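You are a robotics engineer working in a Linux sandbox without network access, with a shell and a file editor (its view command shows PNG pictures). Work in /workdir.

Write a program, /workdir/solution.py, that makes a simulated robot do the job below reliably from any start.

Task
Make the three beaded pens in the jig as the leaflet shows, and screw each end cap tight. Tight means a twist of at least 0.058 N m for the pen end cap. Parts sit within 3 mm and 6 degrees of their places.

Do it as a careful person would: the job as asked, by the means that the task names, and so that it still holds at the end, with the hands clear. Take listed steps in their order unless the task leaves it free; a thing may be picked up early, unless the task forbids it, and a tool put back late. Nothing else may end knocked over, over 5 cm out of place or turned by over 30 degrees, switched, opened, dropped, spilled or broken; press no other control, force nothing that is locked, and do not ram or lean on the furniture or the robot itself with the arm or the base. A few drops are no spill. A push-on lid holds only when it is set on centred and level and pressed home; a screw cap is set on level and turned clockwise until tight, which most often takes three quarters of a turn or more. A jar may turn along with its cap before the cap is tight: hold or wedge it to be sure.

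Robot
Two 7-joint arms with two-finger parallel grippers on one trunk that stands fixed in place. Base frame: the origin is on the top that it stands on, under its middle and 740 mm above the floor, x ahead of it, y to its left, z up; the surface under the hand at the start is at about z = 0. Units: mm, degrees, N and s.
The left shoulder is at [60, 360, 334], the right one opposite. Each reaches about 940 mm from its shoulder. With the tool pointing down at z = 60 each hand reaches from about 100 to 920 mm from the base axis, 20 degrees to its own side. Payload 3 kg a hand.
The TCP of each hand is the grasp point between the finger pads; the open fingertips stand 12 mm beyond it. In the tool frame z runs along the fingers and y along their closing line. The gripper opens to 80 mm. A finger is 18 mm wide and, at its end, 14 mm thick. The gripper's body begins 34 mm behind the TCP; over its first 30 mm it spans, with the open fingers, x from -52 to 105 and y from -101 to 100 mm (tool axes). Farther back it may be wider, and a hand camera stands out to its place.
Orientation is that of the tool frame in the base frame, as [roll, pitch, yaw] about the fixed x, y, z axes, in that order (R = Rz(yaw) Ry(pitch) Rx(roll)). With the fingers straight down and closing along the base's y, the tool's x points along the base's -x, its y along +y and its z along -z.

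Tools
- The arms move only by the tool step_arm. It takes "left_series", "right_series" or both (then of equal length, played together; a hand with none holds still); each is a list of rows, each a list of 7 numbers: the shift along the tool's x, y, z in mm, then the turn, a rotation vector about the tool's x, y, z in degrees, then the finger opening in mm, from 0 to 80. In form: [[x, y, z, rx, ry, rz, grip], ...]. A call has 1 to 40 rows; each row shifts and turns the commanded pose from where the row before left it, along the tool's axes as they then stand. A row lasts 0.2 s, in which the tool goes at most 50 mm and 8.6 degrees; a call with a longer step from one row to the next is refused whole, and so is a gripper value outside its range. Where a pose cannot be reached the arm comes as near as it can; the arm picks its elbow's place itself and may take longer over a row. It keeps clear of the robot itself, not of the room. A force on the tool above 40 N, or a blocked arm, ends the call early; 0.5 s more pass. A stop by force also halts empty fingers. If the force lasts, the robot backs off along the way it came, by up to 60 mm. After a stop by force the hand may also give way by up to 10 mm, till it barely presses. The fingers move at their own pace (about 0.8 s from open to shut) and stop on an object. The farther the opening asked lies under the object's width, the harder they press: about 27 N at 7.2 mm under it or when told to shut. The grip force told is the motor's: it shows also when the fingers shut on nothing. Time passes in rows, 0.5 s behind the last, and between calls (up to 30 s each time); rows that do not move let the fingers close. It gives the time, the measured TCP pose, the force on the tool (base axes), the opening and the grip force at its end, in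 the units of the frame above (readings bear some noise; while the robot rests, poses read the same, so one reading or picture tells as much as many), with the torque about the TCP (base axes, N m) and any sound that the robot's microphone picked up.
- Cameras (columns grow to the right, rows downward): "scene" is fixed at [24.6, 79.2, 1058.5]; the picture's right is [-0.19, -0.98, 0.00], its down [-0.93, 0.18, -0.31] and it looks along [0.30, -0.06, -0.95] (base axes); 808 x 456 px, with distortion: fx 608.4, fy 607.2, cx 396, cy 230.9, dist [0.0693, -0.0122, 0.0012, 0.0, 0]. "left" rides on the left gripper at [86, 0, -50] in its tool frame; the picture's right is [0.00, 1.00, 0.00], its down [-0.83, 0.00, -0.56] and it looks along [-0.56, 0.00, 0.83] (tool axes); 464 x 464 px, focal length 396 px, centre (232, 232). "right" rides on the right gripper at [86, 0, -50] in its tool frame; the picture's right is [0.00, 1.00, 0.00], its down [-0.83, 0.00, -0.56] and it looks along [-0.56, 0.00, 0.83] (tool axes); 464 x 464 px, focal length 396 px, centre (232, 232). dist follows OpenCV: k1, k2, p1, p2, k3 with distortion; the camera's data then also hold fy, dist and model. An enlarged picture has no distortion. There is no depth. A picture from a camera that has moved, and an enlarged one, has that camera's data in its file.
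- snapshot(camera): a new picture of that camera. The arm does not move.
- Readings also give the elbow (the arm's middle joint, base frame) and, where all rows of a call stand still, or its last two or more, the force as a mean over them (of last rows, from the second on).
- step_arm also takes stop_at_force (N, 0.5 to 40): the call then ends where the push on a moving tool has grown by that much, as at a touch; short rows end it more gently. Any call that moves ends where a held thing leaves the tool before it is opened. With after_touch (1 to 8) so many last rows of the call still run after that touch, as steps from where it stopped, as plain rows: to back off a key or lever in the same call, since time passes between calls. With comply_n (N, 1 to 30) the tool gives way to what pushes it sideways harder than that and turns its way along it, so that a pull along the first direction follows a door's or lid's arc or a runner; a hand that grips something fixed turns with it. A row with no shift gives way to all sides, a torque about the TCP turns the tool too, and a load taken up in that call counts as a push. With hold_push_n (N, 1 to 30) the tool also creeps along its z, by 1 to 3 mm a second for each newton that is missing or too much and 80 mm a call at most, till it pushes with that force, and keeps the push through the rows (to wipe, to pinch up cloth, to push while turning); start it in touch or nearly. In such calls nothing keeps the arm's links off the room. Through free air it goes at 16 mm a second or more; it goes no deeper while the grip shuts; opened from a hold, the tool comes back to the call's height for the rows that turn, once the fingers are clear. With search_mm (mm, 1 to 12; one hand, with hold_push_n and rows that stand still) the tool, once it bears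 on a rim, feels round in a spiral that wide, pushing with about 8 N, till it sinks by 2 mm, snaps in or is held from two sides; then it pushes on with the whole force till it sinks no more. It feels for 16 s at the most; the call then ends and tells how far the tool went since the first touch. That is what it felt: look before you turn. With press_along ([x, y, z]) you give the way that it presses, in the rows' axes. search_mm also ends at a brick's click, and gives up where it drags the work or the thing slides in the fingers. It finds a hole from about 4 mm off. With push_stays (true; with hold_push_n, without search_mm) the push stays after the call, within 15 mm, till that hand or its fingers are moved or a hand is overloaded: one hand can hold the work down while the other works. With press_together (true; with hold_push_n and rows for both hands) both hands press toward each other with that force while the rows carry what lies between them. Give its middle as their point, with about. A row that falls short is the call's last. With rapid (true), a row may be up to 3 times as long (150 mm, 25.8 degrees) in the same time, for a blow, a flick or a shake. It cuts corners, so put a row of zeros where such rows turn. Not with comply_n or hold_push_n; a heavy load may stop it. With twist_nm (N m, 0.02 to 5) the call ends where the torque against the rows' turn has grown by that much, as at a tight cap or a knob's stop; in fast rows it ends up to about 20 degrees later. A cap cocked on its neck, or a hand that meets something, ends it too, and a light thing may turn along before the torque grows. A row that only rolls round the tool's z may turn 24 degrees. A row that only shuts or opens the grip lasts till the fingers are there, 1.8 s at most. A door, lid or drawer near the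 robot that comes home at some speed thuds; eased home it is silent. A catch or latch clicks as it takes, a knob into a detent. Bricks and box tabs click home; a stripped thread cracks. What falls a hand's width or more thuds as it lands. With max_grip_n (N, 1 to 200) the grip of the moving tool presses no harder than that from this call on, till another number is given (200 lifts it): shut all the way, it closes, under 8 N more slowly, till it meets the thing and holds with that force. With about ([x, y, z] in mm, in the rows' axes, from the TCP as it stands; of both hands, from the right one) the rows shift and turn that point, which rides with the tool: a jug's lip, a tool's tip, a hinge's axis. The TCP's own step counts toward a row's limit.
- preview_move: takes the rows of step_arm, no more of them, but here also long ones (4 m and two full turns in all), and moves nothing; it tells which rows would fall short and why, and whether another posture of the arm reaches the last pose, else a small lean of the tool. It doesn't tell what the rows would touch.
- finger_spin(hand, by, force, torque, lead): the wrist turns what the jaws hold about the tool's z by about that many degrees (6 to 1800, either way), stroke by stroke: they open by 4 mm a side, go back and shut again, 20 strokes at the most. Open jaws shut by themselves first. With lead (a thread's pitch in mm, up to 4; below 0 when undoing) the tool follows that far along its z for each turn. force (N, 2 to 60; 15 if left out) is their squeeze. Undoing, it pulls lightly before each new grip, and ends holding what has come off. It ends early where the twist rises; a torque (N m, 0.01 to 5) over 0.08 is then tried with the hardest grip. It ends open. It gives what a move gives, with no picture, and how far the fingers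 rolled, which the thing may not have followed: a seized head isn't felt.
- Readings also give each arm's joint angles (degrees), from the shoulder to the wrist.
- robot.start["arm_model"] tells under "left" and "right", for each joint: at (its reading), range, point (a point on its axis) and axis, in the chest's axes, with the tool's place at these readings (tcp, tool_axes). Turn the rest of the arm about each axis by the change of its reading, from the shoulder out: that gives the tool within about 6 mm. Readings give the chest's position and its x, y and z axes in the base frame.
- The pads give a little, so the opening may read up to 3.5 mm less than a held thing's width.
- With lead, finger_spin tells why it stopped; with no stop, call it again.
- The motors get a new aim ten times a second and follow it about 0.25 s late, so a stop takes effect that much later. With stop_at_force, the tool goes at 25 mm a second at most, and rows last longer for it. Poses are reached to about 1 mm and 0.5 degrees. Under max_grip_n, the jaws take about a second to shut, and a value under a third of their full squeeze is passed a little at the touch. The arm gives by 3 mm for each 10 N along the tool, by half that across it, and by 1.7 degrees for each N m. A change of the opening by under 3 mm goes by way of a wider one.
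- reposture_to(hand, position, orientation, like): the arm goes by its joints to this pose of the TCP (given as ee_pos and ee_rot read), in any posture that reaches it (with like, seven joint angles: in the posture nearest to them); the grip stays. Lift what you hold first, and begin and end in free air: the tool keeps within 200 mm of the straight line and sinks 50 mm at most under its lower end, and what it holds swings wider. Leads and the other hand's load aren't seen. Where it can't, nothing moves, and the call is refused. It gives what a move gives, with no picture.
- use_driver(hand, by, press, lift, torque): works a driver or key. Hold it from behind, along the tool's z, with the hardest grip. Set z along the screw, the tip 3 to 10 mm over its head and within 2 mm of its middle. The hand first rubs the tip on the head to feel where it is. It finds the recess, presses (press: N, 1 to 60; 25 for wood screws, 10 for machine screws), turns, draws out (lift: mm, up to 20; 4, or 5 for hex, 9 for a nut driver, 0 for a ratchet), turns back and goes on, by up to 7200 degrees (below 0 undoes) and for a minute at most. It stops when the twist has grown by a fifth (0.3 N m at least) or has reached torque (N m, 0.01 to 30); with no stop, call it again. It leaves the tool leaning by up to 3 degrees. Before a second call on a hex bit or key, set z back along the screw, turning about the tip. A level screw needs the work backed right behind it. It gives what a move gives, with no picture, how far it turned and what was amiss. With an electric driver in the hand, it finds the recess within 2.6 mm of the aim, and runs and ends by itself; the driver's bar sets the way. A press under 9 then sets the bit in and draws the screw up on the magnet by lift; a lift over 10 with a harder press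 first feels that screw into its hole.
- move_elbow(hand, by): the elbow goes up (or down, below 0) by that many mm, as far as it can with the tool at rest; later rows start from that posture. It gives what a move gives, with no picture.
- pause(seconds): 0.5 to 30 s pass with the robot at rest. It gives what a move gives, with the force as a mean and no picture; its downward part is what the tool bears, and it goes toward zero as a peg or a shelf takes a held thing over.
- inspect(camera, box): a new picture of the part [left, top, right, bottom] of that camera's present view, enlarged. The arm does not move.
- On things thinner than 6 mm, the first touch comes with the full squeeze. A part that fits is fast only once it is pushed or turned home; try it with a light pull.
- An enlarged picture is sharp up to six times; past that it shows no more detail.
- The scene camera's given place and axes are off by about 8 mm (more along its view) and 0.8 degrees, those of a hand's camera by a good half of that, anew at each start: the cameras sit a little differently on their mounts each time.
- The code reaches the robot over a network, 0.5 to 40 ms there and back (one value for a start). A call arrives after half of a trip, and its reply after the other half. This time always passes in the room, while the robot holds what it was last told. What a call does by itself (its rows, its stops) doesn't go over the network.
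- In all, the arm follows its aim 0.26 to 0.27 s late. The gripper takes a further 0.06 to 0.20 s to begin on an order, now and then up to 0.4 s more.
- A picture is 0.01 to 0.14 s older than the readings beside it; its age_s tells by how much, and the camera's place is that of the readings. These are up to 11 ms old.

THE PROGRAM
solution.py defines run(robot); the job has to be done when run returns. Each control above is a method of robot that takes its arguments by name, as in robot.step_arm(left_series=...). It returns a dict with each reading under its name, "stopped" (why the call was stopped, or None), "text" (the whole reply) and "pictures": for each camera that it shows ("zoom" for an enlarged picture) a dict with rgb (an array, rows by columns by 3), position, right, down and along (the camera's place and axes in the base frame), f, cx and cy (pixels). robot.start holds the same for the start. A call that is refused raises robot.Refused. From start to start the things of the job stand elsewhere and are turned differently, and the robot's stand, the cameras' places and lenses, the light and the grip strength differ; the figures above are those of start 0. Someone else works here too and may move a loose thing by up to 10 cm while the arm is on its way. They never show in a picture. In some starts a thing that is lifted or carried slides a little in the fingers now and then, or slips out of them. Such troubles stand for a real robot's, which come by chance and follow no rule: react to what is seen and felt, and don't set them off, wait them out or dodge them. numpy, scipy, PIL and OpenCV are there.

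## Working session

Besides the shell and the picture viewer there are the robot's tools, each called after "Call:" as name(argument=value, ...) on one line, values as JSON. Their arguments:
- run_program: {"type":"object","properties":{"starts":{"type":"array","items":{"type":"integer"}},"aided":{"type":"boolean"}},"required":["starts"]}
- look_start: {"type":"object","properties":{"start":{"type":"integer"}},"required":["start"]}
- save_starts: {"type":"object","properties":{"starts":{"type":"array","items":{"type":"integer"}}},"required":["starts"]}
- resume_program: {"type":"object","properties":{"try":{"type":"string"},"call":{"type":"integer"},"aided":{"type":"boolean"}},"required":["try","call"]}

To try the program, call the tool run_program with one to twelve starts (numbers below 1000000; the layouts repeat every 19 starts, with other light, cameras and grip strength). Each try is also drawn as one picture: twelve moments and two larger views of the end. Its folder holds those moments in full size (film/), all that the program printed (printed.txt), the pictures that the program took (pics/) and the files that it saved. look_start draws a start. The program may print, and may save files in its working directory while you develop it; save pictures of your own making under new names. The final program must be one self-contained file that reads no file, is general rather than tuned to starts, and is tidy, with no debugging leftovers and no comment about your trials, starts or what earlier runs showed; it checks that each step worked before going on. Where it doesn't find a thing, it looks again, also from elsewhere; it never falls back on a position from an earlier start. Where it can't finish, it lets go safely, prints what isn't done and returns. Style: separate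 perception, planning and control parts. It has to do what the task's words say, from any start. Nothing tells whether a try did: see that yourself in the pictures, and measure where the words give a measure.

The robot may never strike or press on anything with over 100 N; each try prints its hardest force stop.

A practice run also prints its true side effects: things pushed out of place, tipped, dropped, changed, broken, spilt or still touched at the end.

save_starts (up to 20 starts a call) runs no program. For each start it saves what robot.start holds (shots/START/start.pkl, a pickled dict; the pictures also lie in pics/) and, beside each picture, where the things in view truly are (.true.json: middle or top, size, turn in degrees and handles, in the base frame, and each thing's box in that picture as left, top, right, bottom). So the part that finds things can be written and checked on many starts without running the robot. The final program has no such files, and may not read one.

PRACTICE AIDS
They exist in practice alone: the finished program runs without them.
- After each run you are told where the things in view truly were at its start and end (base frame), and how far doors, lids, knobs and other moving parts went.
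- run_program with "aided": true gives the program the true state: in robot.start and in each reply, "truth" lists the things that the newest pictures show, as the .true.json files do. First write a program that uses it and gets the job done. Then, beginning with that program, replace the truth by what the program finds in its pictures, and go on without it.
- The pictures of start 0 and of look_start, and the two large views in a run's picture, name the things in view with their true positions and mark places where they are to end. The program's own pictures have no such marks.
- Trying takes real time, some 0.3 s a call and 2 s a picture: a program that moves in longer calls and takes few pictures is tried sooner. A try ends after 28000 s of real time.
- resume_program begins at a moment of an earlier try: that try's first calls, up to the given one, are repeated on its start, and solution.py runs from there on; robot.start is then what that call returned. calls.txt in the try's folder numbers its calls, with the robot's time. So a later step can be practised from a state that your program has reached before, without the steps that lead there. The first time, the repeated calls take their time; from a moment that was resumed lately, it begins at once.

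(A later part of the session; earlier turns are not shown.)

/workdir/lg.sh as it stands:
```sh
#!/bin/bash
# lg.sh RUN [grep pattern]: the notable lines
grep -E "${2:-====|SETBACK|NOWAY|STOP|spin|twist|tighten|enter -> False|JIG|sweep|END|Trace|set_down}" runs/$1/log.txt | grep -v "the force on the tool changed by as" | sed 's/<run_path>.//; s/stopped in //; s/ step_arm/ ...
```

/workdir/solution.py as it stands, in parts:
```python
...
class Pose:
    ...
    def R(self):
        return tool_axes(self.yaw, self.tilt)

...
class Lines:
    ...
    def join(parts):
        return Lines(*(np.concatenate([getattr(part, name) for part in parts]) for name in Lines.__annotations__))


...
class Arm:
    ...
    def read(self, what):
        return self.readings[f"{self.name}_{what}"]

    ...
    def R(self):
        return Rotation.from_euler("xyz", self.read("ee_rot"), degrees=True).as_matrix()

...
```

```bash
cd /workdir && for s in 38 40 41 47 48 54; do echo "## $s"; ./lg.sh 019_start$s "spin|twist|tighten|END|chrome" 150; done
```

```text
## 38
 583   950 fit ======== chrome end cap -> pink  real 1484 cpu 181
 619  1017 tighten pink
 638  1120   spin 1160.0 7 [342.4  70.6 152.7]
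 639  1156   STOP left finger_spin the twist at the wrist rose to the torque asked for {} [342.5  70.3 153.1] F [-0.5, 0.6, 0.0]
 639  1156   spin 250.0 4 [342.5  70.3 153.1]
 686  1208   twist 0.003 yaw -70.7 en barrel -157 reen bead -24 aisy bead -114 pink bead 136 n end cap -123
 870  1378  tighten -> False
 870  1378 fit ======== chrome end cap -> teal  real 2231 cpu 196
 909  1437 tighten teal
 921  1530   spin 1207.0 8 [342.3  10.5 153.5]
 922  1556   STOP left finger_spin the twist at the wrist rose to the torque asked for {} [343.1  10.1 153. ] F [0.1, 0.8, -0.4]
 922  1556   spin 142.0 3 [343.1  10.1 153. ]
 969  1608   twist -0.001 yaw -76.0 ading jig -90 en barrel 22 ange bead 149 rrel bead 20 blue bead 121 n end cap 162
    elif kind is CAP and not assembly.tighten(pen):
  File "solution.py", line 2072, in tighten
 979  1618 END real 2702 cpu 212
## 40
 575   981 fit ======== chrome end cap -> pink  real 1494 cpu 176
 614  1046 tighten pink
 632  1153   STOP left finger_spin the twist at the wrist rose to the torque asked for {} [ 244.5 -103.8  154.2] F [-0.1, 0.6, -0.1]
 632  1153   spin 1065.0 8 [ 244.5 -103.8  154.2]
 673  1200   twist 0.003 yaw -93.4 en barrel -25 reen bead -75 aisy bead 145 pink bead -46 n end cap -129
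 857  1379  tighten -> False
 857  1379 fit ======== chrome end cap -> teal  real 2296 cpu 192
 897  1450 tighten teal
 912  1551   spin 1160.0 7 [231.3 -45.6 153.9]
 913  1577   STOP left finger_spin the twist at the wrist rose to the torque asked for {} [231.2 -45.1 153.6] F [-0.1, 0.0, 0.4]
 913  1577   spin 138.0 3 [231.2 -45.1 153.6]
    elif kind is CAP and not assembly.tighten(pen):
  File "solution.py", line 2066, in tighten
 913  1577 END real 2716 cpu 203
## 41
 623  1037 fit ======== chrome end cap -> pink  real 1570 cpu 198
 659  1106 tighten pink
 668  1186   spin 1160.0 7 [329.8  15.4 153.7]
 669  1256   STOP left finger_spin the twist at the wrist rose to the torque asked for {} [331.3  15.6 153.4] F [0.0, 0.7, 0.0]
 669  1256   spin 460.0 9 [331.3  15.6 153.4]
 711  1303   twist -0.003 yaw -76.8 en barrel 146 reen bead 72 aisy bead -4 pink bead 2 n end cap 19
 895  1478  tighten -> False
 895  1478 fit ======== chrome end cap -> teal  real 2586 cpu 213
 934  1542 tighten teal
    elif kind is CAP and not assembly.tighten(pen):
  File "solution.py", line 2062, in tighten
 935  1544 END real 2701 cpu 224
## 47
 600  1100 fit ======== chrome end cap -> pink  real 1622 cpu 196
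 636  1157 tighten pink
 650  1240   spin 1200.0 7 [272.8 -34.6 153. ]
 651  1276   STOP left finger_spin the twist at the wrist rose to the torque asked for {} [272.8 -34.6 152.9] F [-0.2, 0.1, -0.8]
 651  1276   spin 228.0 4 [272.8 -34.6 152.9]
 689  1320   twist -0.003 yaw -86.7 en barrel -36 reen bead -168 aisy bead -56 pink bead -162 n end cap 167
 750  1380   twist 0.059 yaw -98.7 en barrel -48 reen bead -180 aisy bead -67 pink bead -173 n end cap 156
 777  1407   twist 0.056 yaw -99.7 en barrel -49 reen bead 179 aisy bead -68 pink bead -174 n end cap 155
 804  1434   twist 0.053 yaw -100.7 en barrel -50 reen bead 178 aisy bead -69 pink bead -175 n end cap 154
    elif kind is CAP and not assembly.tighten(pen):
  File "solution.py", line 2077, in tighten
 942  1561 END real 2704 cpu 210
## 48
 839  1446 fit ======== chrome end cap -> pink  real 2083 cpu 311
 878  1519 tighten pink
 896  1623   STOP left finger_spin the twist at the wrist rose to the torque asked for {} [ 278.9 -181.6  155.3] F [-0.6, 0.0, 0.2]
 896  1623   spin 1062.0 8 [ 278.9 -181.6  155.3]
 939  1672   twist 0.004 yaw -93.2 en barrel -49 reen bead -76 aisy bead 131 pink bead -62 n end cap -33
    elif kind is CAP and not assembly.tighten(pen):
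  File "solution.py", line 2076, in tighten
    twist = arm.twist(24) - zero
  File "solution.py", line 1610, in twist
1023  1750 END real 2700 cpu 329
## 54
 862  1395 fit ======== chrome end cap -> pink  real 1985 cpu 218
 901  1468 tighten pink
 919  1571   spin 1210.0 7 [342.6 -78.6 153.3]
 920  1608   STOP right finger_spin the twist at the wrist rose to the torque asked for {} [342.  -79.3 153. ] F [0.2, 0.5, -0.8]
 920  1608   spin 268.0 4 [342.  -79.3 153. ]
 966  1659   twist 0.001 yaw 109.8 en barrel 23 reen bead 120 aisy bead 44 pink bead -164 n end cap 19
    elif kind is CAP and not assembly.tighten(pen):
  File "solution.py", line 2074, in tighten
    recent.append(arm.twist(2) - zero)
  File "solution.py", line 1610, in twist
1032  1721 END real 2703 cpu 232
```

```bash
cd /workdir && grep -n -B6 -A3 finger_spin runs/019_start11/calls.txt | cut -c1-200 | head -40; grep -n -B3 -A1 finger_spin runs/019_start5/calls.txt | cut -c1-200 | head -12; cat shots/11/pics/000_scene.true.json | head -c 900; echo; for s in 38 40 41 42 45 47 48 51 52 54; do echo "$s $(grep 'pick ->' runs/019_start$s/log.txt | head -1)"; done
```

```text
360-360 474.4 s step_arm
361-361 475.4 s step_arm
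362-362 476.3 s step_arm
363-363 477.2 s step_arm
364-364 479.4 s step_arm
365-365 480.3 s step_arm
366:366 549.0 s finger_spin
367-367 550.7 s step_arm
368-368 551.0 s preview_move
369-369 552.1 s step_arm
--
580-580 794.6 s step_arm
581-581 795.5 s step_arm
582-582 796.4 s step_arm
583-583 797.4 s step_arm
584-584 798.3 s step_arm
585-585 799.3 s step_arm
586:586 858.6 s finger_spin
587:587 882.6 s finger_spin
588-588 884.4 s step_arm
589-589 884.7 s preview_move
590-590 885.9 s step_arm
--
801-801 1131.3 s step_arm
802-802 1132.2 s step_arm
803-803 1133.2 s step_arm
804-804 1134.1 s step_arm
805-805 1135.1 s step_arm
806-806 1136.0 s step_arm
807:807 1196.0 s finger_spin
808-808 1197.8 s step_arm
809-809 1198.0 s preview_move
810-810 1200.1 s step_arm
356-356 468.4 s step_arm
357-357 469.4 s step_arm
358-358 470.3 s step_arm
359:359 536.0 s finger_spin
360:360 559.9 s finger_spin
361-361 561.6 s step_arm
--
580-580 811.6 s step_arm
581-581 812.6 s step_arm
582-582 813.5 s step_arm
583:583 880.2 s finger_spin
584:584 916.6 s finger_spin
{"time_s": 0.0, "things": [{"name": "pen beading jig", "centre": [335.0, -40.0, 24.0], "size": [190.0, 85.0, 48.0], "yaw": -90.0, "tilt": 0, "foot_top_z": [0.0, 48.0], "box": [368, 280, 474, 349]}, {"name": "pink pen barrel", "centre": [380.0, -275.0, 77.0], "size": [12.0, 13.0, 138.0], "yaw": -90.0, "tilt": 0, "foot_top_z": [8.0, 146.0], "box": [547, 299, 568, 326]}, {"name": "round green bead", "centre": [237.0, 82.0, 7.0], "size": [17.0, 17.0, 15.0], "yaw": 14.0, "tilt": 0, "foot_top_z": [0.0, 15.0], "box": [340, 337, 349, 346]}, {"name": "daisy bead", "centre": [219.0, 300.0, 11.0], "size": [22.0, 10.0, 22.0], "yaw": -165.0, "tilt": 90, "foot_top_z": [0.0, 22.0], "box": [228, 311, 238, 322]}, {"name": "round pink bead", "centre": [279.0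, 368.0, 7.0], "size": [17.0, 17.0, 15.0], "yaw": -37.0, "tilt": 0, "foot_top_z": [0.0, 15.0], "box": [210, 276, 220, 284]}, {"name": "teal pen barrel
38  137   212  pick -> width 2.3 of 3.0 F 27.3
40  146   233  pick -> width 2.3 of 3.0 F 20.9
41  146   216  pick -> width 2.3 of 3.0 F 28.2
42 
45  144   219  pick -> width 2.6 of 3.0 F 20.4
47  143   231  pick -> width 2.4 of 3.0 F 18.3
48  137   228  pick -> width 2.4 of 3.0 F 21.1
51  147   227  pick -> width 2.2 of 3.0 F 21.7
52  142   229  pick -> width 2.4 of 3.0 F 20.8
54  147   231  pick -> width 2.4 of 3.0 F 21.3
```

```bash
cd /workdir && for s in 38 40 41 45 47 48 52 54; do echo "## $s $(grep 'survey ->' runs/019_start$s/log.txt | cut -c25-80)"; grep -E "measure_seat.*(daisy|lantern|faceted)" runs/019_start$s/log.txt | cut -c1-200;  done
```

```text
## 38 g  [334.9  10.2  -0. ] lean 0.0 yaw -89.8 sup 0.68 leafl
 396   626   #91 measure_seat 0.1s 1v  [341.6  70.1 117.3] lean 1.4 yaw -91.6 sup 0.65 <daisy bead err [-0.4  0.1 -0.7] yaw 90 tilt 0>
 474   757   #105 measure_seat 0.2s 1v  [343.9 -50.  117.5] lean 0.3 yaw -45.2 sup 0.73 <gold lantern bead err [-0.1  0.  -0.5] yaw -90 tilt 0>
## 40 g  [238.4 -44.5  -0. ] lean 0.0 yaw 103.0 sup 0.65 leafl
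 394   652   #90 measure_seat 0.2s 1v  [ 243.8 -104.3  117.8] lean 1.1 yaw -75.5 sup 0.66 <daisy bead err [-1.2 -0.3 -0.2] yaw 103 tilt 180>
 471   803   #104 measure_seat 0.2s 1v  [216.7  13.2 117.6] lean 0.9 yaw -32.8 sup 0.72 <gold lantern bead err [-0.3  0.2 -0.4] yaw -167 tilt 0>
## 41 g  [327.  -44.3  -0. ] lean 0.0 yaw -85.7 sup 0.74 leafl
 424   681   #96 measure_seat 0.1s 1v  [329.5  16.8 117.2] lean 0.3 yaw 94.2 sup 0.70 <daisy bead err [-0.5  0.8 -0.8] yaw -86 tilt 0>
 505   829   #110 measure_seat 0.2s 1v  [ 338.4 -103.3  117.9] lean 0.3 yaw -40.8 sup 0.74 <gold lantern bead err [-0.6  0.7 -0.1] yaw 50 tilt 0>
## 45 g  [284.7 -90.   -0. ] lean 0.0 yaw -89.9 sup 0.70 leafl
 414   762   #92 measure_seat 0.2s 1v  [292.3 -29.1 117.4] lean 0.6 yaw 91.4 sup 0.63 <daisy bead err [-0.7  0.9 -0.6] yaw 90 tilt 0>
 484   896   #106 measure_seat 0.2s 1v  [ 292.1 -150.9  117.8] lean 0.6 yaw 45.2 sup 0.69 <gold lantern bead err [ 0.1  0.1 -0.2] yaw -46 tilt 0>
## 47 g  [224.1  -0.7  -0. ] lean 0.0 yaw 151.5 sup 0.61 leafl
 412   726   #91 measure_seat 0.2s 1v  [274.4 -34.8 117.2] lean 179.7 yaw 151.0 sup 0.65 <daisy bead err [ 0.4  1.2 -0.8] yaw -29 tilt 0>
 483   882   #106 measure_seat 0.1s 1v  [165.6  22.4 118.4] lean 0.8 yaw -79.7 sup 0.72 <gold lantern bead err [0.6 0.4 0.4] yaw 11 tilt 179>
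## 48 g  [ 238.6 -138.3   -0. ] lean 0.0 yaw 139.4 sup 0.69 le
 422   768   #91 measure_seat 0.2s 1v  [ 278.2 -182.2  117.3] lean 0.5 yaw 139.7 sup 0.64 <daisy bead err [-0.8  0.8 -0.7] yaw 139 tilt 0>
 722  1242   #118 measure_seat 0.1s 1v  [ 187.5 -104.8  117.7] lean 0.2 yaw 4.2 sup 0.77 <gold lantern bead err [-0.5  1.2 -0.3] yaw -85 tilt 0>
## 52 g  [307.4 -77.   -0. ] lean 0.0 yaw -174.4 sup 0.68 leaf
 517   982   #112 measure_seat 0.1s 1v  [369.4 -79.  118.4] lean 1.8 yaw -176.0 sup 0.64 <daisy bead err [1.4 0.  0.4] yaw 5 tilt 0>
 589  1103   #126 measure_seat 0.2s 1v  [246.1 -94.1 117.3] lean 2.2 yaw -39.5 sup 0.74 <gold lantern bead err [ 0.1 -0.1 -0.7] yaw -84 tilt 2>
## 54 g  [ 334.3 -138.8   -0. ] lean 0.0 yaw -89.8 sup 0.61 le
 688  1083   #115 measure_seat 0.1s 1v  [342.5 -79.4 117.7] lean 1.3 yaw 92.1 sup 0.68 <daisy bead err [-0.5  1.6 -0.3] yaw -89 tilt 0>
 759  1210   #129 measure_seat 0.2s 1v  [ 342.5 -198.8  117.6] lean 0.7 yaw -45.7 sup 0.73 <gold lantern bead err [-0.5  1.2 -0.4] yaw -1 tilt 0>
```

```bash
cd /workdir && grep -n -m1 finger_spin runs/019_start47/calls.txt; grep -n -m1 finger_spin runs/019_start38/calls.txt
cat > dev/x0.py <<'EOF'
import numpy as np
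def wrap(a, p=360.): return (a + p / 2) % p - p / 2
class X:
    def __init__(s, robot):
        s.r, s.R = robot, dict(robot.start)
        s.h = min(('left', 'right'), key=lambda h: s.R[h + '_ee_pos'][2]); s.log = open('log.txt', 'w', buffering=1)
        s.call('snapshot', camera=s.h)
    def call(s, c, **k):
        r = getattr(s.r, c)(**k); s.R.update(r); return r
    def g(s, w): return s.R[s.h + '_' + w]
    def T(s):
        p = np.array(s.g('ee_pos'))
        T = [t for t in s.R.get('truth', []) if np.linalg.norm((t['centre'] - p)[:2]) < 9]
        T.sort(key=lambda t: t['centre'][2]); return T
    def st(s):
        T = s.T(); B = next((t for t in T if 'pen barrel' in t['name']), None); C = next((t for t in T if 'cap' in t['name']), None)
        if not B or not C: return str([t['name'] for t in T])
        J = next((t for t in s.R['truth'] if 'jig' in t['name']), dict(yaw=np.nan))
        return f"J{J['yaw']:.0f} B{B['yaw']:.0f}({wrap(B['yaw'] - J['yaw'], 60):.0f}) t{B['tilt']} z{B['centre'][2]:.0f} rel {wrap(C['yaw'] - B['yaw']):.0f} cz{C['centre'][2]:.0f} beads " + ' '.join(f"{wrap(t['yaw'] - B['yaw']):.0f}" for t in T if 'bead' in t['name']) + f" hand {s.g('ee_rot')[2]:.0f} z{s.g('ee_pos')[2]:.1f} w{s.g('grip_width')} F{s.g('force')}"
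    def say(s, *a): print('%.0f' % s.R['time'], *a, s.st(), file=s.log)
    def rows(s, rows, **k): return s.call('step_arm', **{s.h + '_series': [[float(x) for x in r] for r in rows]}, **k)
    def m(s, n): return float(np.mean([s.call('pause', seconds=0.5)[s.h + '_moment'][2] for _ in range(n)]))
    def spin(s, by, force, torque, lead=0.7):
        r = s.call('finger_spin', hand=s.h, by=by, force=force, torque=torque, lead=lead); s.say('spin', by, force, torque, '->', r['fingers rolled'], r['strokes'], r['stopped']); return r
EOF
cat dev/x0.py > solution.py; cat >> solution.py <<'EOF'
def run(robot):
    x = X(robot); x.say('start')
    for _ in range(4): x.spin(200, 20, 0.08)
    print(open('log.txt').read())
EOF
```

```text
798:798 1240.5 s finger_spin
789:789 1119.5 s finger_spin
```

Call:
resume_program(try="019_start47", call=797, aided=true)

```text
start 47: the program ran to its end; ended at 1177 s after 5 calls; force stops 0; side effects: none; picture: runs/020_start47/film.png
truly, at the start (base frame, mm): pen beading jig middle [224.0, -1.0, 24.0], turned 152.0 degrees; pink pen barrel middle [380.0, -275.0, 77.0], turned -90.0 degrees; round green bead middle [474.0, 299.0, 7.0], turned -79.0 degrees; daisy bead middle [318.0, 168.0, 13.0], turned -45.0 degrees; round pink bead middle [401.0, 86.0, 7.0], turned -81.0 degrees; teal pen barrel middle [380.0, -335.0, 77.0], turned -90.0 degrees; round orange bead middle [259.0, 148.0, 15.0], turned 120.0 degrees; wooden barrel bead middle [218.0, 135.0, 11.0], turned 149.0 degrees; round blue bead middle [482.0, 237.0, 8.0], turned 134.0 degrees; black pen barrel middle [380.0, -215.0, 77.0], turned -90.0 degrees; round red bead middle [358.0, -12.0, 7.0], turned -38.0 degrees; gold lantern bead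 middle [329.0, 368.0, 10.0], turned 12.0 degrees; round purple bead middle [425.0, 153.0, 15.0], turned -176.0 degrees; pen end cap middle [337.0, -117.0, 8.0], turned -21.0 degrees; pen end cap middle [325.0, -305.0, 16.0], turned -99.0 degrees; pen end cap middle [184.0, -233.0, 8.0], turned 57.0 degrees
truly, at the end (base frame, mm): pen beading jig middle [224.0, -1.0, 24.0], turned 152.0 degrees; pink pen barrel middle [272.0, -36.0, 81.0], turned -28.0 degrees; round green bead middle [362.0, 3.0, 7.0], turned 152.0 degrees; daisy bead middle [299.0, -20.0, 17.0], turned -109.0 degrees; round pink bead middle [401.0, 86.0, 7.0], turned -81.0 degrees; teal pen barrel middle [221.0, -6.0, 81.0], turned 32.0 degrees; round orange bead middle [194.0, -61.0, 8.0], turned -23.0 degrees; wooden barrel bead middle [179.0, -344.0, 8.0], turned 19.0 degrees; round blue bead middle [348.0, -83.0, 7.0], turned 63.0 degrees; round purple bead middle [219.0, 32.0, 20.0], turned 116.0 degrees; pen end cap middle [337.0, -117.0, 8.0], turned -21.0 degrees; pen end cap middle [325.0, -305.0, 16.0], turned -99.0 degrees; pen end cap middle [386.0, -143.0, 6.0], turned -95.0 degrees; pen barrel board middle [335.0, -275.0, 19.0], turned -90.0 degrees; beaded pen leaflet middle [567.0, -60.0, 133.0], turned -92.0 degrees; bead peg board middle [335.0, 215.0, 13.0], turned -90.0 degrees
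1168 start ['pink pen barrel']
1170 spin 200 20 0.08 -> 0.0 0 the jaws are shut, and hold nothing ['pink pen barrel']
1173 spin 200 20 0.08 -> 0.0 0 the jaws are shut, and hold nothing ['pink pen barrel']
1175 spin 200 20 0.08 -> 0.0 0 the jaws are shut, and hold nothing ['pink pen barrel']
1177 spin 200 20 0.08 -> 0.0 0 the jaws are shut, and hold nothing ['pink pen barrel']
```

Call:
resume_program(try="019_start11", call=365, aided=true)

```text
start 11: the program ran to its end; ended at 540 s after 5 calls; force stops 0; side effects: none; picture: runs/021_start11/film.png
truly, at the start (base frame, mm): pen beading jig middle [335.0, -40.0, 24.0], turned -90.0 degrees; pink pen barrel middle [380.0, -275.0, 77.0], turned -90.0 degrees; round green bead middle [237.0, 82.0, 7.0], turned 14.0 degrees; daisy bead middle [219.0, 300.0, 11.0], turned -165.0 degrees; round pink bead middle [279.0, 368.0, 7.0], turned -37.0 degrees; teal pen barrel middle [380.0, -335.0, 77.0], turned -90.0 degrees; round orange bead middle [193.0, 240.0, 7.0], turned 79.0 degrees; wooden barrel bead middle [421.0, 146.0, 19.0], turned 61.0 degrees; round blue bead middle [218.0, 151.0, 7.0], turned -159.0 degrees; black pen barrel middle [380.0, -215.0, 77.0], turned -90.0 degrees; round red bead middle [203.0, 24.0, 7.0], turned 159.0 degrees; gold lantern bead middle [181.0, 202.0, 11.0], turned 115.0 degrees; round purple bead middle [361.0, 103.0, 15.0], turned -143.0 degrees; pen end cap middle [243.0, -35.0, 8.0], turned 100.0 degrees; pen end cap middle [311.0, -302.0, 16.0], turned -155.0 degrees; pen end cap middle [507.0, -470.0, 8.0], turned 146.0 degrees
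truly, at the end (base frame, mm): pen beading jig middle [335.0, -40.0, 24.0], turned -90.0 degrees; pink pen barrel middle [343.0, 20.0, 81.0], turned 23.0 degrees; round green bead middle [237.0, 82.0, 7.0], turned 14.0 degrees; daisy bead middle [219.0, 300.0, 11.0], turned -165.0 degrees; round pink bead middle [279.0, 368.0, 7.0], turned -37.0 degrees; teal pen barrel middle [343.0, -40.0, 81.0], turned 27.0 degrees; round orange bead middle [193.0, 240.0, 7.0], turned 79.0 degrees; wooden barrel bead middle [421.0, 146.0, 19.0], turned 61.0 degrees; round blue bead middle [218.0, 151.0, 7.0], turned -159.0 degrees; black pen barrel middle [343.0, -100.0, 81.0], turned -26.0 degrees; round red bead middle [203.0, 24.0, 7.0], turned 159.0 degrees; gold lantern bead middle [181.0, 202.0, 11.0], turned 115.0 degrees; round purple bead middle [361.0, 103.0, 15.0], turned -143.0 degrees; pen end cap middle [243.0, -35.0, 8.0], turned 100.0 degrees; pen end cap middle [311.0, -302.0, 16.0], turned -155.0 degrees; pen end cap middle [343.0, 20.0, 151.0], turned 33.0 degrees
481 start J-90 B21(-9) t0 z81 rel 86 cz153 beads  hand 38 z154.7 w22.5 F[0.4, -0.1, 0.4]
490 spin 200 20 0.08 -> 200.0 2 None J-90 B23(-7) t0 z81 rel -116 cz152 beads  hand -162 z154.3 w20.0 F[0.5, -0.3, -0.2]
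507 spin 200 20 0.08 -> 200.0 2 None J-90 B27(-3) t1 z81 rel 45 cz152 beads  hand 178 z154.0 w20.2 F[-0.3, -0.2, -0.5]
523 spin 200 20 0.08 -> 200.0 2 None J-90 B24(-6) t0 z81 rel -151 cz152 beads  hand 158 z153.3 w20.3 F[-0.3, 0.3, -0.2]
540 spin 200 20 0.08 -> 200.0 2 None J-90 B23(-7) t0 z81 rel 10 cz151 beads  hand 138 z153.4 w21.1 F[-0.3, -0.5, -0.2]
```

```bash
cd /workdir && cat dev/x0.py > solution.py; cat >> solution.py <<'EOF'
def run(robot):
    x = X(robot); x.say('start')
    x.spin(930, 20, 0.08)
    z0 = x.m(16)
    x.rows([[0,0,0,0,0,0,0]]*3, max_grip_n=200); x.say('grip', x.g('gripper_force'), 'zero %.3f' % z0)
    for k in range(30):
        x.rows([[0,0,0,0,0,4,0]]); B = next(t for t in x.T() if 'pen barrel' in t['name'])
        x.say('slow', 4*k+4, 'm %.3f' % (x.m(6) - z0))
        if wrap(B['yaw'] + 90, 60) < -16: break
    # dynamic strokes
    for speed, ang in ((4, 16), (8, 16), (16, 16), (20, 20), (24, 24), (24, 24)):
        x.rows([[0,0,0,0,0,0,20]]*2); x.say('open')
        x.rows([[0,0,0,0,0,0,0]]*3)
        r = x.rows([[0,0,0,0,0,speed,0]] * (ang // speed)); x.say('fast', speed, ang, x.g('moment')[2], 'm %.3f' % (x.m(6) - z0))
    x.rows([[0,0,0,0,0,0,20]]*2); x.say('open')
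    for tw in (0.03, 0.04, 0.05, 0.06, 0.07):
        n = 0
        for k in range(6): n += bool(x.rows([[0,0,0,0,0,(-4, 4)[k % 2],20]] * 10, twist_nm=tw)['stopped'])
        x.say('false triggers', tw, n)
    print(x.call('pause', seconds=3)['text'])
    print(open('log.txt').read())
EOF
```

```text
(no output)
```

Call:
resume_program(try="019_start11", call=365, aided=true)

```text
start 11: the program ran to its end; ended at 821 s after 238 calls; force stops 0; side effects: none; picture: runs/022_start11/film.png
truly, at the start (base frame, mm): pen beading jig middle [335.0, -40.0, 24.0], turned -90.0 degrees; pink pen barrel middle [380.0, -275.0, 77.0], turned -90.0 degrees; round green bead middle [237.0, 82.0, 7.0], turned 14.0 degrees; daisy bead middle [219.0, 300.0, 11.0], turned -165.0 degrees; round pink bead middle [279.0, 368.0, 7.0], turned -37.0 degrees; teal pen barrel middle [380.0, -335.0, 77.0], turned -90.0 degrees; round orange bead middle [193.0, 240.0, 7.0], turned 79.0 degrees; wooden barrel bead middle [421.0, 146.0, 19.0], turned 61.0 degrees; round blue bead middle [218.0, 151.0, 7.0], turned -159.0 degrees; black pen barrel middle [380.0, -215.0, 77.0], turned -90.0 degrees; round red bead middle [203.0, 24.0, 7.0], turned 159.0 degrees; gold lantern bead middle [181.0, 202.0, 11.0], turned 115.0 degrees; round purple bead middle [361.0, 103.0, 15.0], turned -143.0 degrees; pen end cap middle [243.0, -35.0, 8.0], turned 100.0 degrees; pen end cap middle [311.0, -302.0, 16.0], turned -155.0 degrees; pen end cap middle [507.0, -470.0, 8.0], turned 146.0 degrees
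truly, at the end (base frame, mm): pen beading jig middle [335.0, -40.0, 24.0], turned -90.0 degrees; pink pen barrel middle [343.0, 20.0, 81.0], turned 23.0 degrees; round green bead middle [237.0, 82.0, 7.0], turned 14.0 degrees; daisy bead middle [219.0, 300.0, 11.0], turned -165.0 degrees; round pink bead middle [279.0, 368.0, 7.0], turned -37.0 degrees; teal pen barrel middle [343.0, -40.0, 81.0], turned 27.0 degrees; round orange bead middle [193.0, 240.0, 7.0], turned 79.0 degrees; black pen barrel middle [343.0, -100.0, 81.0], turned -26.0 degrees; round red bead middle [203.0, 24.0, 7.0], turned 159.0 degrees; gold lantern bead middle [181.0, 202.0, 11.0], turned 115.0 degrees; pen end cap middle [243.0, -35.0, 8.0], turned 100.0 degrees; pen end cap middle [311.0, -302.0, 16.0], turned -155.0 degrees; pen end cap middle [343.0, 20.0, 151.0], turned -164.0 degrees; beaded pen leaflet middle [572.0, -25.0, 133.0], turned -88.0 degrees; bead peg board middle [335.0, 215.0, 13.0], turned -90.0 degrees; round yellow bead middle [395.0, 299.0, 20.0], turned -90.0 degrees
z81 rel -170 cz151 beads  hand 136 z153.3 w11.8 F[0.2, 0.1, 0.5]
647 slow 56 m 0.032 J-90 B18(-12) t0 z83 rel -173 cz153 beads  hand 132 z155.0 w11.8 F[-1.0, -0.8, -0.3]
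654 slow 60 m 0.046 J-90 B17(-13) t0 z82 rel -176 cz152 beads  hand 128 z154.0 w11.8 F[-1.0, -0.7, -0.1]
661 slow 64 m 0.052 J-90 B16(-14) t0 z82 rel -179 cz152 beads  hand 124 z153.7 w11.8 F[0.0, -1.2, -0.4]
668 slow 68 m 0.059 J-90 B15(-15) t0 z82 rel 178 cz152 beads  hand 120 z153.7 w11.8 F[0.4, -0.9, -1.4]
675 slow 72 m 0.074 J-90 B15(-15) t0 z81 rel 174 cz152 beads  hand 116 z153.6 w11.8 F[0.5, -0.9, 0.0]
682 slow 76 m 0.054 J-90 B12(-18) t0 z82 rel 173 cz152 beads  hand 112 z154.3 w11.8 F[0.3, 0.7, 0.6]
683 open J-90 B28(-2) t0 z81 rel 173 cz151 beads  hand 112 z154.3 w20.0 F[0.0, -0.3, -0.3]
692 fast 4 16 0.05 m 0.067 J-90 B13(-17) t0 z81 rel 173 cz151 beads  hand 96 z154.2 w12.1 F[-0.8, -0.1, 2.7]
693 open J-90 B17(-13) t0 z81 rel 173 cz151 beads  hand 96 z153.0 w20.2 F[-1.0, -1.1, -0.4]
702 fast 8 16 0.05 m 0.036 J-90 B14(-16) t0 z81 rel 173 cz151 beads  hand 80 z153.3 w11.9 F[0.8, -0.8, -0.8]
703 open J-90 B19(-11) t0 z81 rel 173 cz151 beads  hand 80 z153.2 w20.2 F[-0.4, 0.3, -0.7]
712 fast 16 16 0.1 m 0.066 J-90 B13(-17) t0 z81 rel 173 cz151 beads  hand 71 z153.2 w12.1 F[-0.6, -1.5, -0.6]
713 open J-90 B19(-11) t0 z81 rel 173 cz151 beads  hand 71 z153.1 w20.0 F[-0.5, 0.8, 0.3]
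721 fast 20 20 0.02 m 0.016 J-90 B21(-9) t0 z81 rel 173 cz151 beads  hand 71 z153.1 w12.1 F[0.2, 0.5, 1.1]
722 open J-90 B23(-7) t0 z81 rel 173 cz151 beads  hand 71 z153.0 w20.0 F[-0.3, 0.2, 1.1]
730 fast 24 24 0.03 m 0.002 J-90 B23(-7) t0 z81 rel 173 cz151 beads  hand 71 z153.0 w12.0 F[-0.4, -0.4, -1.0]
732 open J-90 B23(-7) t0 z81 rel 173 cz151 beads  hand 71 z153.0 w20.1 F[-0.3, 0.2, 0.4]
740 fast 24 24 0.0 m 0.016 J-90 B23(-7) t0 z81 rel 173 cz151 beads  hand 71 z153.0 w12.3 F[-0.9, -0.3, 0.1]
741 open J-90 B23(-7) t0 z81 rel 173 cz151 beads  hand 71 z152.9 w20.3 F[0.5, -0.4, 0.1]
756 false triggers 0.03 0 J-90 B23(-7) t0 z81 rel 173 cz151 beads  hand 71 z153.5 w20.3 F[0.5, 0.1, -0.4]
772 false triggers 0.04 0 J-90 B23(-7) t0 z81 rel 173 cz151 beads  hand 71 z153.9 w20.3 F[0.6, 0.4, 0.1]
787 false triggers 0.05 0 J-90 B23(-7) t0 z81 rel 173 cz151 beads  hand 71 z153.3 w20.3 F[-0.7, -0.5, 0.6]
802 false triggers 0.06 0 J-90 B23(-7) t0 z81 rel 173 cz151 beads  hand 71 z153.0 w20.3 F[0.2, -0.1, 0.3]
818 false triggers 0.07 0 J-90 B23(-7) t0 z81 rel 173 cz151 beads  hand 71 z153.7 w20.3 F[0.5, -0.6, 0.0]
```

```bash
cd /workdir && head -22 runs/022_start11/log.txt | cut -c1-130; tail -c 1800 runs/022_start11/printed.txt | head -5; grep -n -A14 "^time\|pause" runs/022_start11/printed.txt | head -40 | cut -c1-300
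```

```text
481 start J-90 B21(-9) t0 z81 rel 86 cz153 beads  hand 38 z154.7 w22.5 F[0.4, -0.1, 0.4]
532 spin 930 20 0.08 -> 930.0 6 None J-90 B22(-8) t0 z81 rel -121 cz151 beads  hand -172 z153.4 w20.2 F[0.5, -0.3, -0.2]
550 grip 35.0 zero -0.001 J-90 B23(-7) t0 z81 rel -122 cz151 beads  hand -172 z153.3 w11.8 F[0.6, 0.8, 0.3]
557 slow 4 m 0.014 J-90 B22(-8) t0 z81 rel -125 cz151 beads  hand -176 z153.3 w11.8 F[0.4, -0.4, -0.3]
564 slow 8 m 0.024 J-90 B22(-8) t0 z81 rel -129 cz151 beads  hand 180 z153.3 w11.8 F[-0.4, 0.2, 0.9]
571 slow 12 m 0.032 J-90 B22(-8) t0 z81 rel -133 cz151 beads  hand 176 z153.3 w11.8 F[-0.4, 0.0, 0.2]
578 slow 16 m 0.024 J-90 B21(-9) t0 z82 rel -136 cz152 beads  hand 172 z153.8 w11.8 F[0.8, 0.0, -0.2]
584 slow 20 m -0.004 J-90 B21(-9) t0 z82 rel -140 cz152 beads  hand 168 z153.7 w11.8 F[-0.9, -0.5, 0.4]
591 slow 24 m 0.002 J-90 B21(-9) t0 z81 rel -144 cz152 beads  hand 164 z153.6 w11.8 F[-0.4, -1.0, -0.9]
598 slow 28 m 0.007 J-90 B21(-9) t0 z81 rel -148 cz151 beads  hand 160 z153.5 w11.8 F[0.4, -0.6, 0.0]
605 slow 32 m 0.004 J-90 B21(-9) t0 z81 rel -152 cz151 beads  hand 156 z153.4 w11.8 F[-0.9, -0.4, 0.6]
612 slow 36 m 0.024 J-90 B22(-8) t0 z81 rel -157 cz151 beads  hand 152 z153.3 w11.8 F[0.1, -0.2, 1.6]
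619 slow 40 m 0.012 J-90 B21(-9) t0 z81 rel -160 cz151 beads  hand 148 z153.4 w11.8 F[0.8, -0.9, 0.0]
626 slow 44 m 0.031 J-90 B21(-9) t0 z81 rel -164 cz151 beads  hand 144 z153.4 w11.8 F[-0.2, -0.5, 0.4]
632 slow 48 m 0.024 J-90 B20(-10) t0 z81 rel -167 cz151 beads  hand 140 z153.3 w11.8 F[-0.1, -0.5, -0.5]
639 slow 52 m 0.049 J-90 B19(-11) t0 z81 rel -170 cz151 beads  hand 136 z153.3 w11.8 F[0.2, 0.1, 0.5]
647 slow 56 m 0.032 J-90 B18(-12) t0 z83 rel -173 cz153 beads  hand 132 z155.0 w11.8 F[-1.0, -0.8, -0.3]
654 slow 60 m 0.046 J-90 B17(-13) t0 z82 rel -176 cz152 beads  hand 128 z154.0 w11.8 F[-1.0, -0.7, -0.1]
661 slow 64 m 0.052 J-90 B16(-14) t0 z82 rel -179 cz152 beads  hand 124 z153.7 w11.8 F[0.0, -1.2, -0.4]
668 slow 68 m 0.059 J-90 B15(-15) t0 z82 rel 178 cz152 beads  hand 120 z153.7 w11.8 F[0.4, -0.9, -1.4]
675 slow 72 m 0.074 J-90 B15(-15) t0 z81 rel 174 cz152 beads  hand 116 z153.6 w11.8 F[0.5, -0.9, 0.0]
682 slow 76 m 0.054 J-90 B12(-18) t0 z82 rel 173 cz152 beads  hand 112 z154.3 w11.8 F[0.3, 0.7, 0.6]
28(-2) t0 z81 rel 173 cz151 beads  hand 112 z154.3 w20.0 F[0.0, -0.3, -0.3]
692 fast 4 16 0.05 m 0.067 J-90 B13(-17) t0 z81 rel 173 cz151 beads  hand 96 z154.2 w12.1 F[-0.8, -0.1, 2.7]
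693 open J-90 B17(-13) t0 z81 rel 173 cz151 beads  hand 96 z153.0 w20.2 F[-1.0, -1.1, -0.4]
702 fast 8 16 0.05 m 0.036 J-90 B14(-16) t0 z81 rel 173 cz151 beads  hand 80 z153.3 w11.9 F[0.8, -0.8, -0.8]
703 open J-90 B19(-11) t0 z81 rel 173 cz151 beads  hand 80 z153.2 w20.2 F[-0.4, 0.3, -0.7]
1:time: 821.0
2-left_ee_pos: [499.9, 590.4, 449.2]
3-left_ee_rot: [179.9, -0.1, -170.2]
4-left_force: [0.1, 0.7, -0.2]
5-left_mean force: [-0.02, 0.1, -0.02]
6-left_moment: [0.0, 0.01, -0.01]
7-left_grip_width: 79.7
8-left_gripper_force: 0.1
9-left_joint angles: [-30.6, -11.8, 2.8, 114.5, 0.5, 77.4, -18.3]
10-left_elbow: [75.3, 365.6, 659.5]
11-right_ee_pos: [343.7, 21.1, 153.8]
12-right_ee_rot: [179.8, -0.2, 70.9]
13-right_force: [-0.9, 0.4, 0.1]
14-right_mean force: [-0.04, 0.0, 0.08]
15-right_moment: [0.0, 0.04, 0.04]
```

```bash
cd /workdir && cat dev/x0.py > solution.py; cat >> solution.py <<'EOF'
from scipy.spatial.transform import Rotation
def run(robot):
    x = X(robot); x.say('start')
    x.spin(1440, 20, 0.04)
    P0 = np.array([343., 20., 154.5]) + (np.array(x.g('ee_pos')) - [343., 20., 154.5]) * [1, 1, 0]
    def Rm(): return Rotation.from_euler('xyz', x.g('ee_rot'), degrees=True).as_matrix()
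    def home(w=20):
        x.rows([[0,0,0,0,0,0,w]])
        d = Rm().T @ (P0 - x.g('ee_pos')); a = -wrap(-150 - x.g('ee_rot')[2]); n = int(abs(a) / 20) + 1
        x.rows([[*d,0,0,0,w]] + [[0,0,0,0,0,a / n,w]] * n)
    def trial(grip, push, lat, speed, T, ang=28):
        home()
        x.rows([[0,0,0,0,0,0,0]]*3, max_grip_n=grip)
        if lat: x.rows([[*(Rm().T @ [0, -lat / 2, 0]),0,0,0,0]] * 2)
        k = dict(hold_push_n=push) if push else {}
        if push: x.rows([[0,0,0,0,0,0,0]] * 3, **k)
        y0 = x.g('ee_rot')[2]
        r = x.rows([[0,0,0,0,0,speed,0]] * (ang // speed), twist_nm=T, **k)
        x.say(f'g{grip} p{push} l{lat} v{speed} T{T}', 'HIT' if r['stopped'] else 'no ', '%.0f' % wrap(y0 - x.g('ee_rot')[2]))
        return bool(r['stopped'])
    trial(35, 0, 0, 2, 0.06); trial(35, 0, 0, 2, 0.06)
    for grip, push, lat, speed in ((35,0,0,2), (35,0,0,7), (35,8,0,2), (35,0,3,2), (35,8,4,2), (18,0,0,2), (18,0,0,7), (18,6,0,4), (18,0,3,4), (18,6,4,4)):
        for T in (0.065, 0.075, 0.085, 0.1):
            if not trial(grip, push, lat, speed, T): break
    home()
    print(' ' * 2500)
EOF
```

```text
(no output)
```

Call:
resume_program(try="019_start11", call=365, aided=true)

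```text
start 11: the program ran to its end; ended at 639 s after 60 calls; force stops 0; side effects: none; picture: runs/023_start11/film.png
truly, at the start (base frame, mm): pen beading jig middle [335.0, -40.0, 24.0], turned -90.0 degrees; pink pen barrel middle [380.0, -275.0, 77.0], turned -90.0 degrees; round green bead middle [237.0, 82.0, 7.0], turned 14.0 degrees; daisy bead middle [219.0, 300.0, 11.0], turned -165.0 degrees; round pink bead middle [279.0, 368.0, 7.0], turned -37.0 degrees; teal pen barrel middle [380.0, -335.0, 77.0], turned -90.0 degrees; round orange bead middle [193.0, 240.0, 7.0], turned 79.0 degrees; wooden barrel bead middle [421.0, 146.0, 19.0], turned 61.0 degrees; round blue bead middle [218.0, 151.0, 7.0], turned -159.0 degrees; black pen barrel middle [380.0, -215.0, 77.0], turned -90.0 degrees; round red bead middle [203.0, 24.0, 7.0], turned 159.0 degrees; gold lantern bead middle [181.0, 202.0, 11.0], turned 115.0 degrees; round purple bead middle [361.0, 103.0, 15.0], turned -143.0 degrees; pen end cap middle [243.0, -35.0, 8.0], turned 100.0 degrees; pen end cap middle [311.0, -302.0, 16.0], turned -155.0 degrees; pen end cap middle [507.0, -470.0, 8.0], turned 146.0 degrees
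truly, at the end (base frame, mm): pen beading jig middle [335.0, -40.0, 24.0], turned -90.0 degrees; pink pen barrel middle [342.0, 19.0, 81.0], turned 27.0 degrees; round green bead middle [237.0, 82.0, 7.0], turned 14.0 degrees; daisy bead middle [219.0, 300.0, 11.0], turned -165.0 degrees; round pink bead middle [279.0, 368.0, 7.0], turned -37.0 degrees; teal pen barrel middle [343.0, -40.0, 81.0], turned 27.0 degrees; round orange bead middle [193.0, 240.0, 7.0], turned 79.0 degrees; wooden barrel bead middle [421.0, 146.0, 19.0], turned 61.0 degrees; round blue bead middle [218.0, 151.0, 7.0], turned -159.0 degrees; black pen barrel middle [343.0, -100.0, 81.0], turned -26.0 degrees; round red bead middle [203.0, 24.0, 7.0], turned 159.0 degrees; gold lantern bead middle [181.0, 202.0, 11.0], turned 115.0 degrees; round purple bead middle [361.0, 103.0, 15.0], turned -143.0 degrees; pen end cap middle [243.0, -35.0, 8.0], turned 100.0 degrees; pen end cap middle [311.0, -302.0, 16.0], turned -155.0 degrees; pen end cap middle [342.0, 18.0, 151.0], turned 79.0 degrees
```

```bash
cd /workdir && cat runs/023_start11/log.txt | sed 's/beads//' | cut -c1-150
```

```text
481 start J-90 B21(-9) t0 z81 rel 86 cz153   hand 38 z154.7 w22.5 F[0.4, -0.1, 0.4]
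550 spin 1440 20 0.04 -> 439.0 11 None J-90 B22(-8) t0 z81 rel 11 cz152   hand -39 z152.6 w20.1 F[0.5, -0.3, -0.2]
558 g35 p0 l0 v2 T0.06 no  28 J-90 B21(-9) t0 z81 rel -16 cz152   hand -178 z154.6 w12.1 F[-0.9, 0.3, 0.3]
564 g35 p0 l0 v2 T0.06 no  28 J-90 B21(-9) t0 z81 rel -43 cz152   hand -178 z154.4 w12.0 F[0.1, -0.7, -0.1]
571 g35 p0 l0 v2 T0.065 no  28 J-90 B21(-9) t0 z82 rel -69 cz153   hand -178 z154.8 w12.2 F[-0.2, 0.3, 0.3]
576 g35 p0 l0 v7 T0.065 no  28 J-90 B22(-8) t0 z81 rel -95 cz152   hand -178 z154.6 w11.7 F[0.2, -0.2, 0.6]
584 g35 p8 l0 v2 T0.065 no  28 J-90 B22(-8) t0 z81 rel -122 cz152   hand -178 z154.2 w12.0 F[0.8, 0.0, 6.9]
593 g35 p0 l3 v2 T0.065 no  28 J-90 B25(-5) t2 z81 rel -152 cz152   hand -178 z151.0 w12.4 F[-1.1, 1.8, 0.0]
602 g35 p8 l4 v2 T0.065 no  28 J-90 B25(-5) t1 z81 rel -179 cz151   hand -178 z154.1 w12.2 F[-1.1, 1.7, 9.0]
610 g18 p0 l0 v2 T0.065 no  28 J-90 B23(-7) t1 z81 rel 156 cz152   hand -178 z150.8 w12.5 F[1.0, 0.7, 0.0]
615 g18 p0 l0 v7 T0.065 no  28 J-90 B22(-8) t0 z81 rel 133 cz152   hand -178 z154.1 w12.2 F[-0.4, -0.3, -0.9]
622 g18 p6 l0 v4 T0.065 no  28 J-90 B23(-7) t0 z81 rel 106 cz151   hand -178 z154.5 w12.3 F[1.6, -0.1, 5.4]
629 g18 p0 l3 v4 T0.065 no  28 J-90 B24(-6) t1 z82 rel 79 cz153   hand -178 z152.0 w12.8 F[-0.1, 1.6, -0.9]
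637 g18 p6 l4 v4 T0.065 no  28 J-90 B27(-3) t1 z81 rel 52 cz151   hand -178 z154.1 w12.4 F[-1.0, -0.1, 5.1]
```

```bash
cd /workdir && sed -i 's/    x.spin(1440, 20, 0.04)/    x.spin(900, 20, 0.08); x.spin(360, 20, 0.05)/; s/        x.rows(\[\[0,0,0,0,0,0,w\]\])/        x.rows([[0,0,0,0,0,0,w]] * 2)/' solution.py && tail -28 solution.py | head -12
```

```text
    def spin(s, by, force, torque, lead=0.7):
        r = s.call('finger_spin', hand=s.h, by=by, force=force, torque=torque, lead=lead); s.say('spin', by, force, torque, '->', r['fingers rolled'], r['strokes'], r['stopped']); return r
from scipy.spatial.transform import Rotation
def run(robot):
    x = X(robot); x.say('start')
    x.spin(900, 20, 0.08); x.spin(360, 20, 0.05)
    P0 = np.array([343., 20., 154.5]) + (np.array(x.g('ee_pos')) - [343., 20., 154.5]) * [1, 1, 0]
    def Rm(): return Rotation.from_euler('xyz', x.g('ee_rot'), degrees=True).as_matrix()
    def home(w=20):
        x.rows([[0,0,0,0,0,0,w]] * 2)
        d = Rm().T @ (P0 - x.g('ee_pos')); a = -wrap(-150 - x.g('ee_rot')[2]); n = int(abs(a) / 20) + 1
        x.rows([[*d,0,0,0,w]] + [[0,0,0,0,0,a / n,w]] * n)
```

Call:
resume_program(try="019_start11", call=365, aided=true)

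```text
start 11: the program ran to its end; ended at 784 s after 177 calls; force stops 0; side effects: none; picture: runs/024_start11/film.png
truly, at the start (base frame, mm): pen beading jig middle [335.0, -40.0, 24.0], turned -90.0 degrees; pink pen barrel middle [380.0, -275.0, 77.0], turned -90.0 degrees; round green bead middle [237.0, 82.0, 7.0], turned 14.0 degrees; daisy bead middle [219.0, 300.0, 11.0], turned -165.0 degrees; round pink bead middle [279.0, 368.0, 7.0], turned -37.0 degrees; teal pen barrel middle [380.0, -335.0, 77.0], turned -90.0 degrees; round orange bead middle [193.0, 240.0, 7.0], turned 79.0 degrees; wooden barrel bead middle [421.0, 146.0, 19.0], turned 61.0 degrees; round blue bead middle [218.0, 151.0, 7.0], turned -159.0 degrees; black pen barrel middle [380.0, -215.0, 77.0], turned -90.0 degrees; round red bead middle [203.0, 24.0, 7.0], turned 159.0 degrees; gold lantern bead middle [181.0, 202.0, 11.0], turned 115.0 degrees; round purple bead middle [361.0, 103.0, 15.0], turned -143.0 degrees; pen end cap middle [243.0, -35.0, 8.0], turned 100.0 degrees; pen end cap middle [311.0, -302.0, 16.0], turned -155.0 degrees; pen end cap middle [507.0, -470.0, 8.0], turned 146.0 degrees
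truly, at the end (base frame, mm): pen beading jig middle [335.0, -40.0, 24.0], turned -90.0 degrees; pink pen barrel middle [343.0, 20.0, 81.0], turned 24.0 degrees; round green bead middle [237.0, 82.0, 7.0], turned 14.0 degrees; daisy bead middle [219.0, 300.0, 11.0], turned -165.0 degrees; round pink bead middle [279.0, 368.0, 7.0], turned -37.0 degrees; teal pen barrel middle [343.0, -40.0, 81.0], turned 27.0 degrees; round orange bead middle [193.0, 240.0, 7.0], turned 79.0 degrees; wooden barrel bead middle [421.0, 146.0, 19.0], turned 61.0 degrees; round blue bead middle [218.0, 151.0, 7.0], turned -159.0 degrees; round red bead middle [203.0, 24.0, 7.0], turned 159.0 degrees; gold lantern bead middle [181.0, 202.0, 11.0], turned 115.0 degrees; round purple bead middle [361.0, 103.0, 15.0], turned -143.0 degrees; pen end cap middle [243.0, -35.0, 8.0], turned 100.0 degrees; pen end cap middle [311.0, -302.0, 16.0], turned -155.0 degrees; pen end cap middle [343.0, 20.0, 151.0], turned -163.0 degrees; round black bead middle [275.0, 187.0, 20.0], turned -90.0 degrees
```

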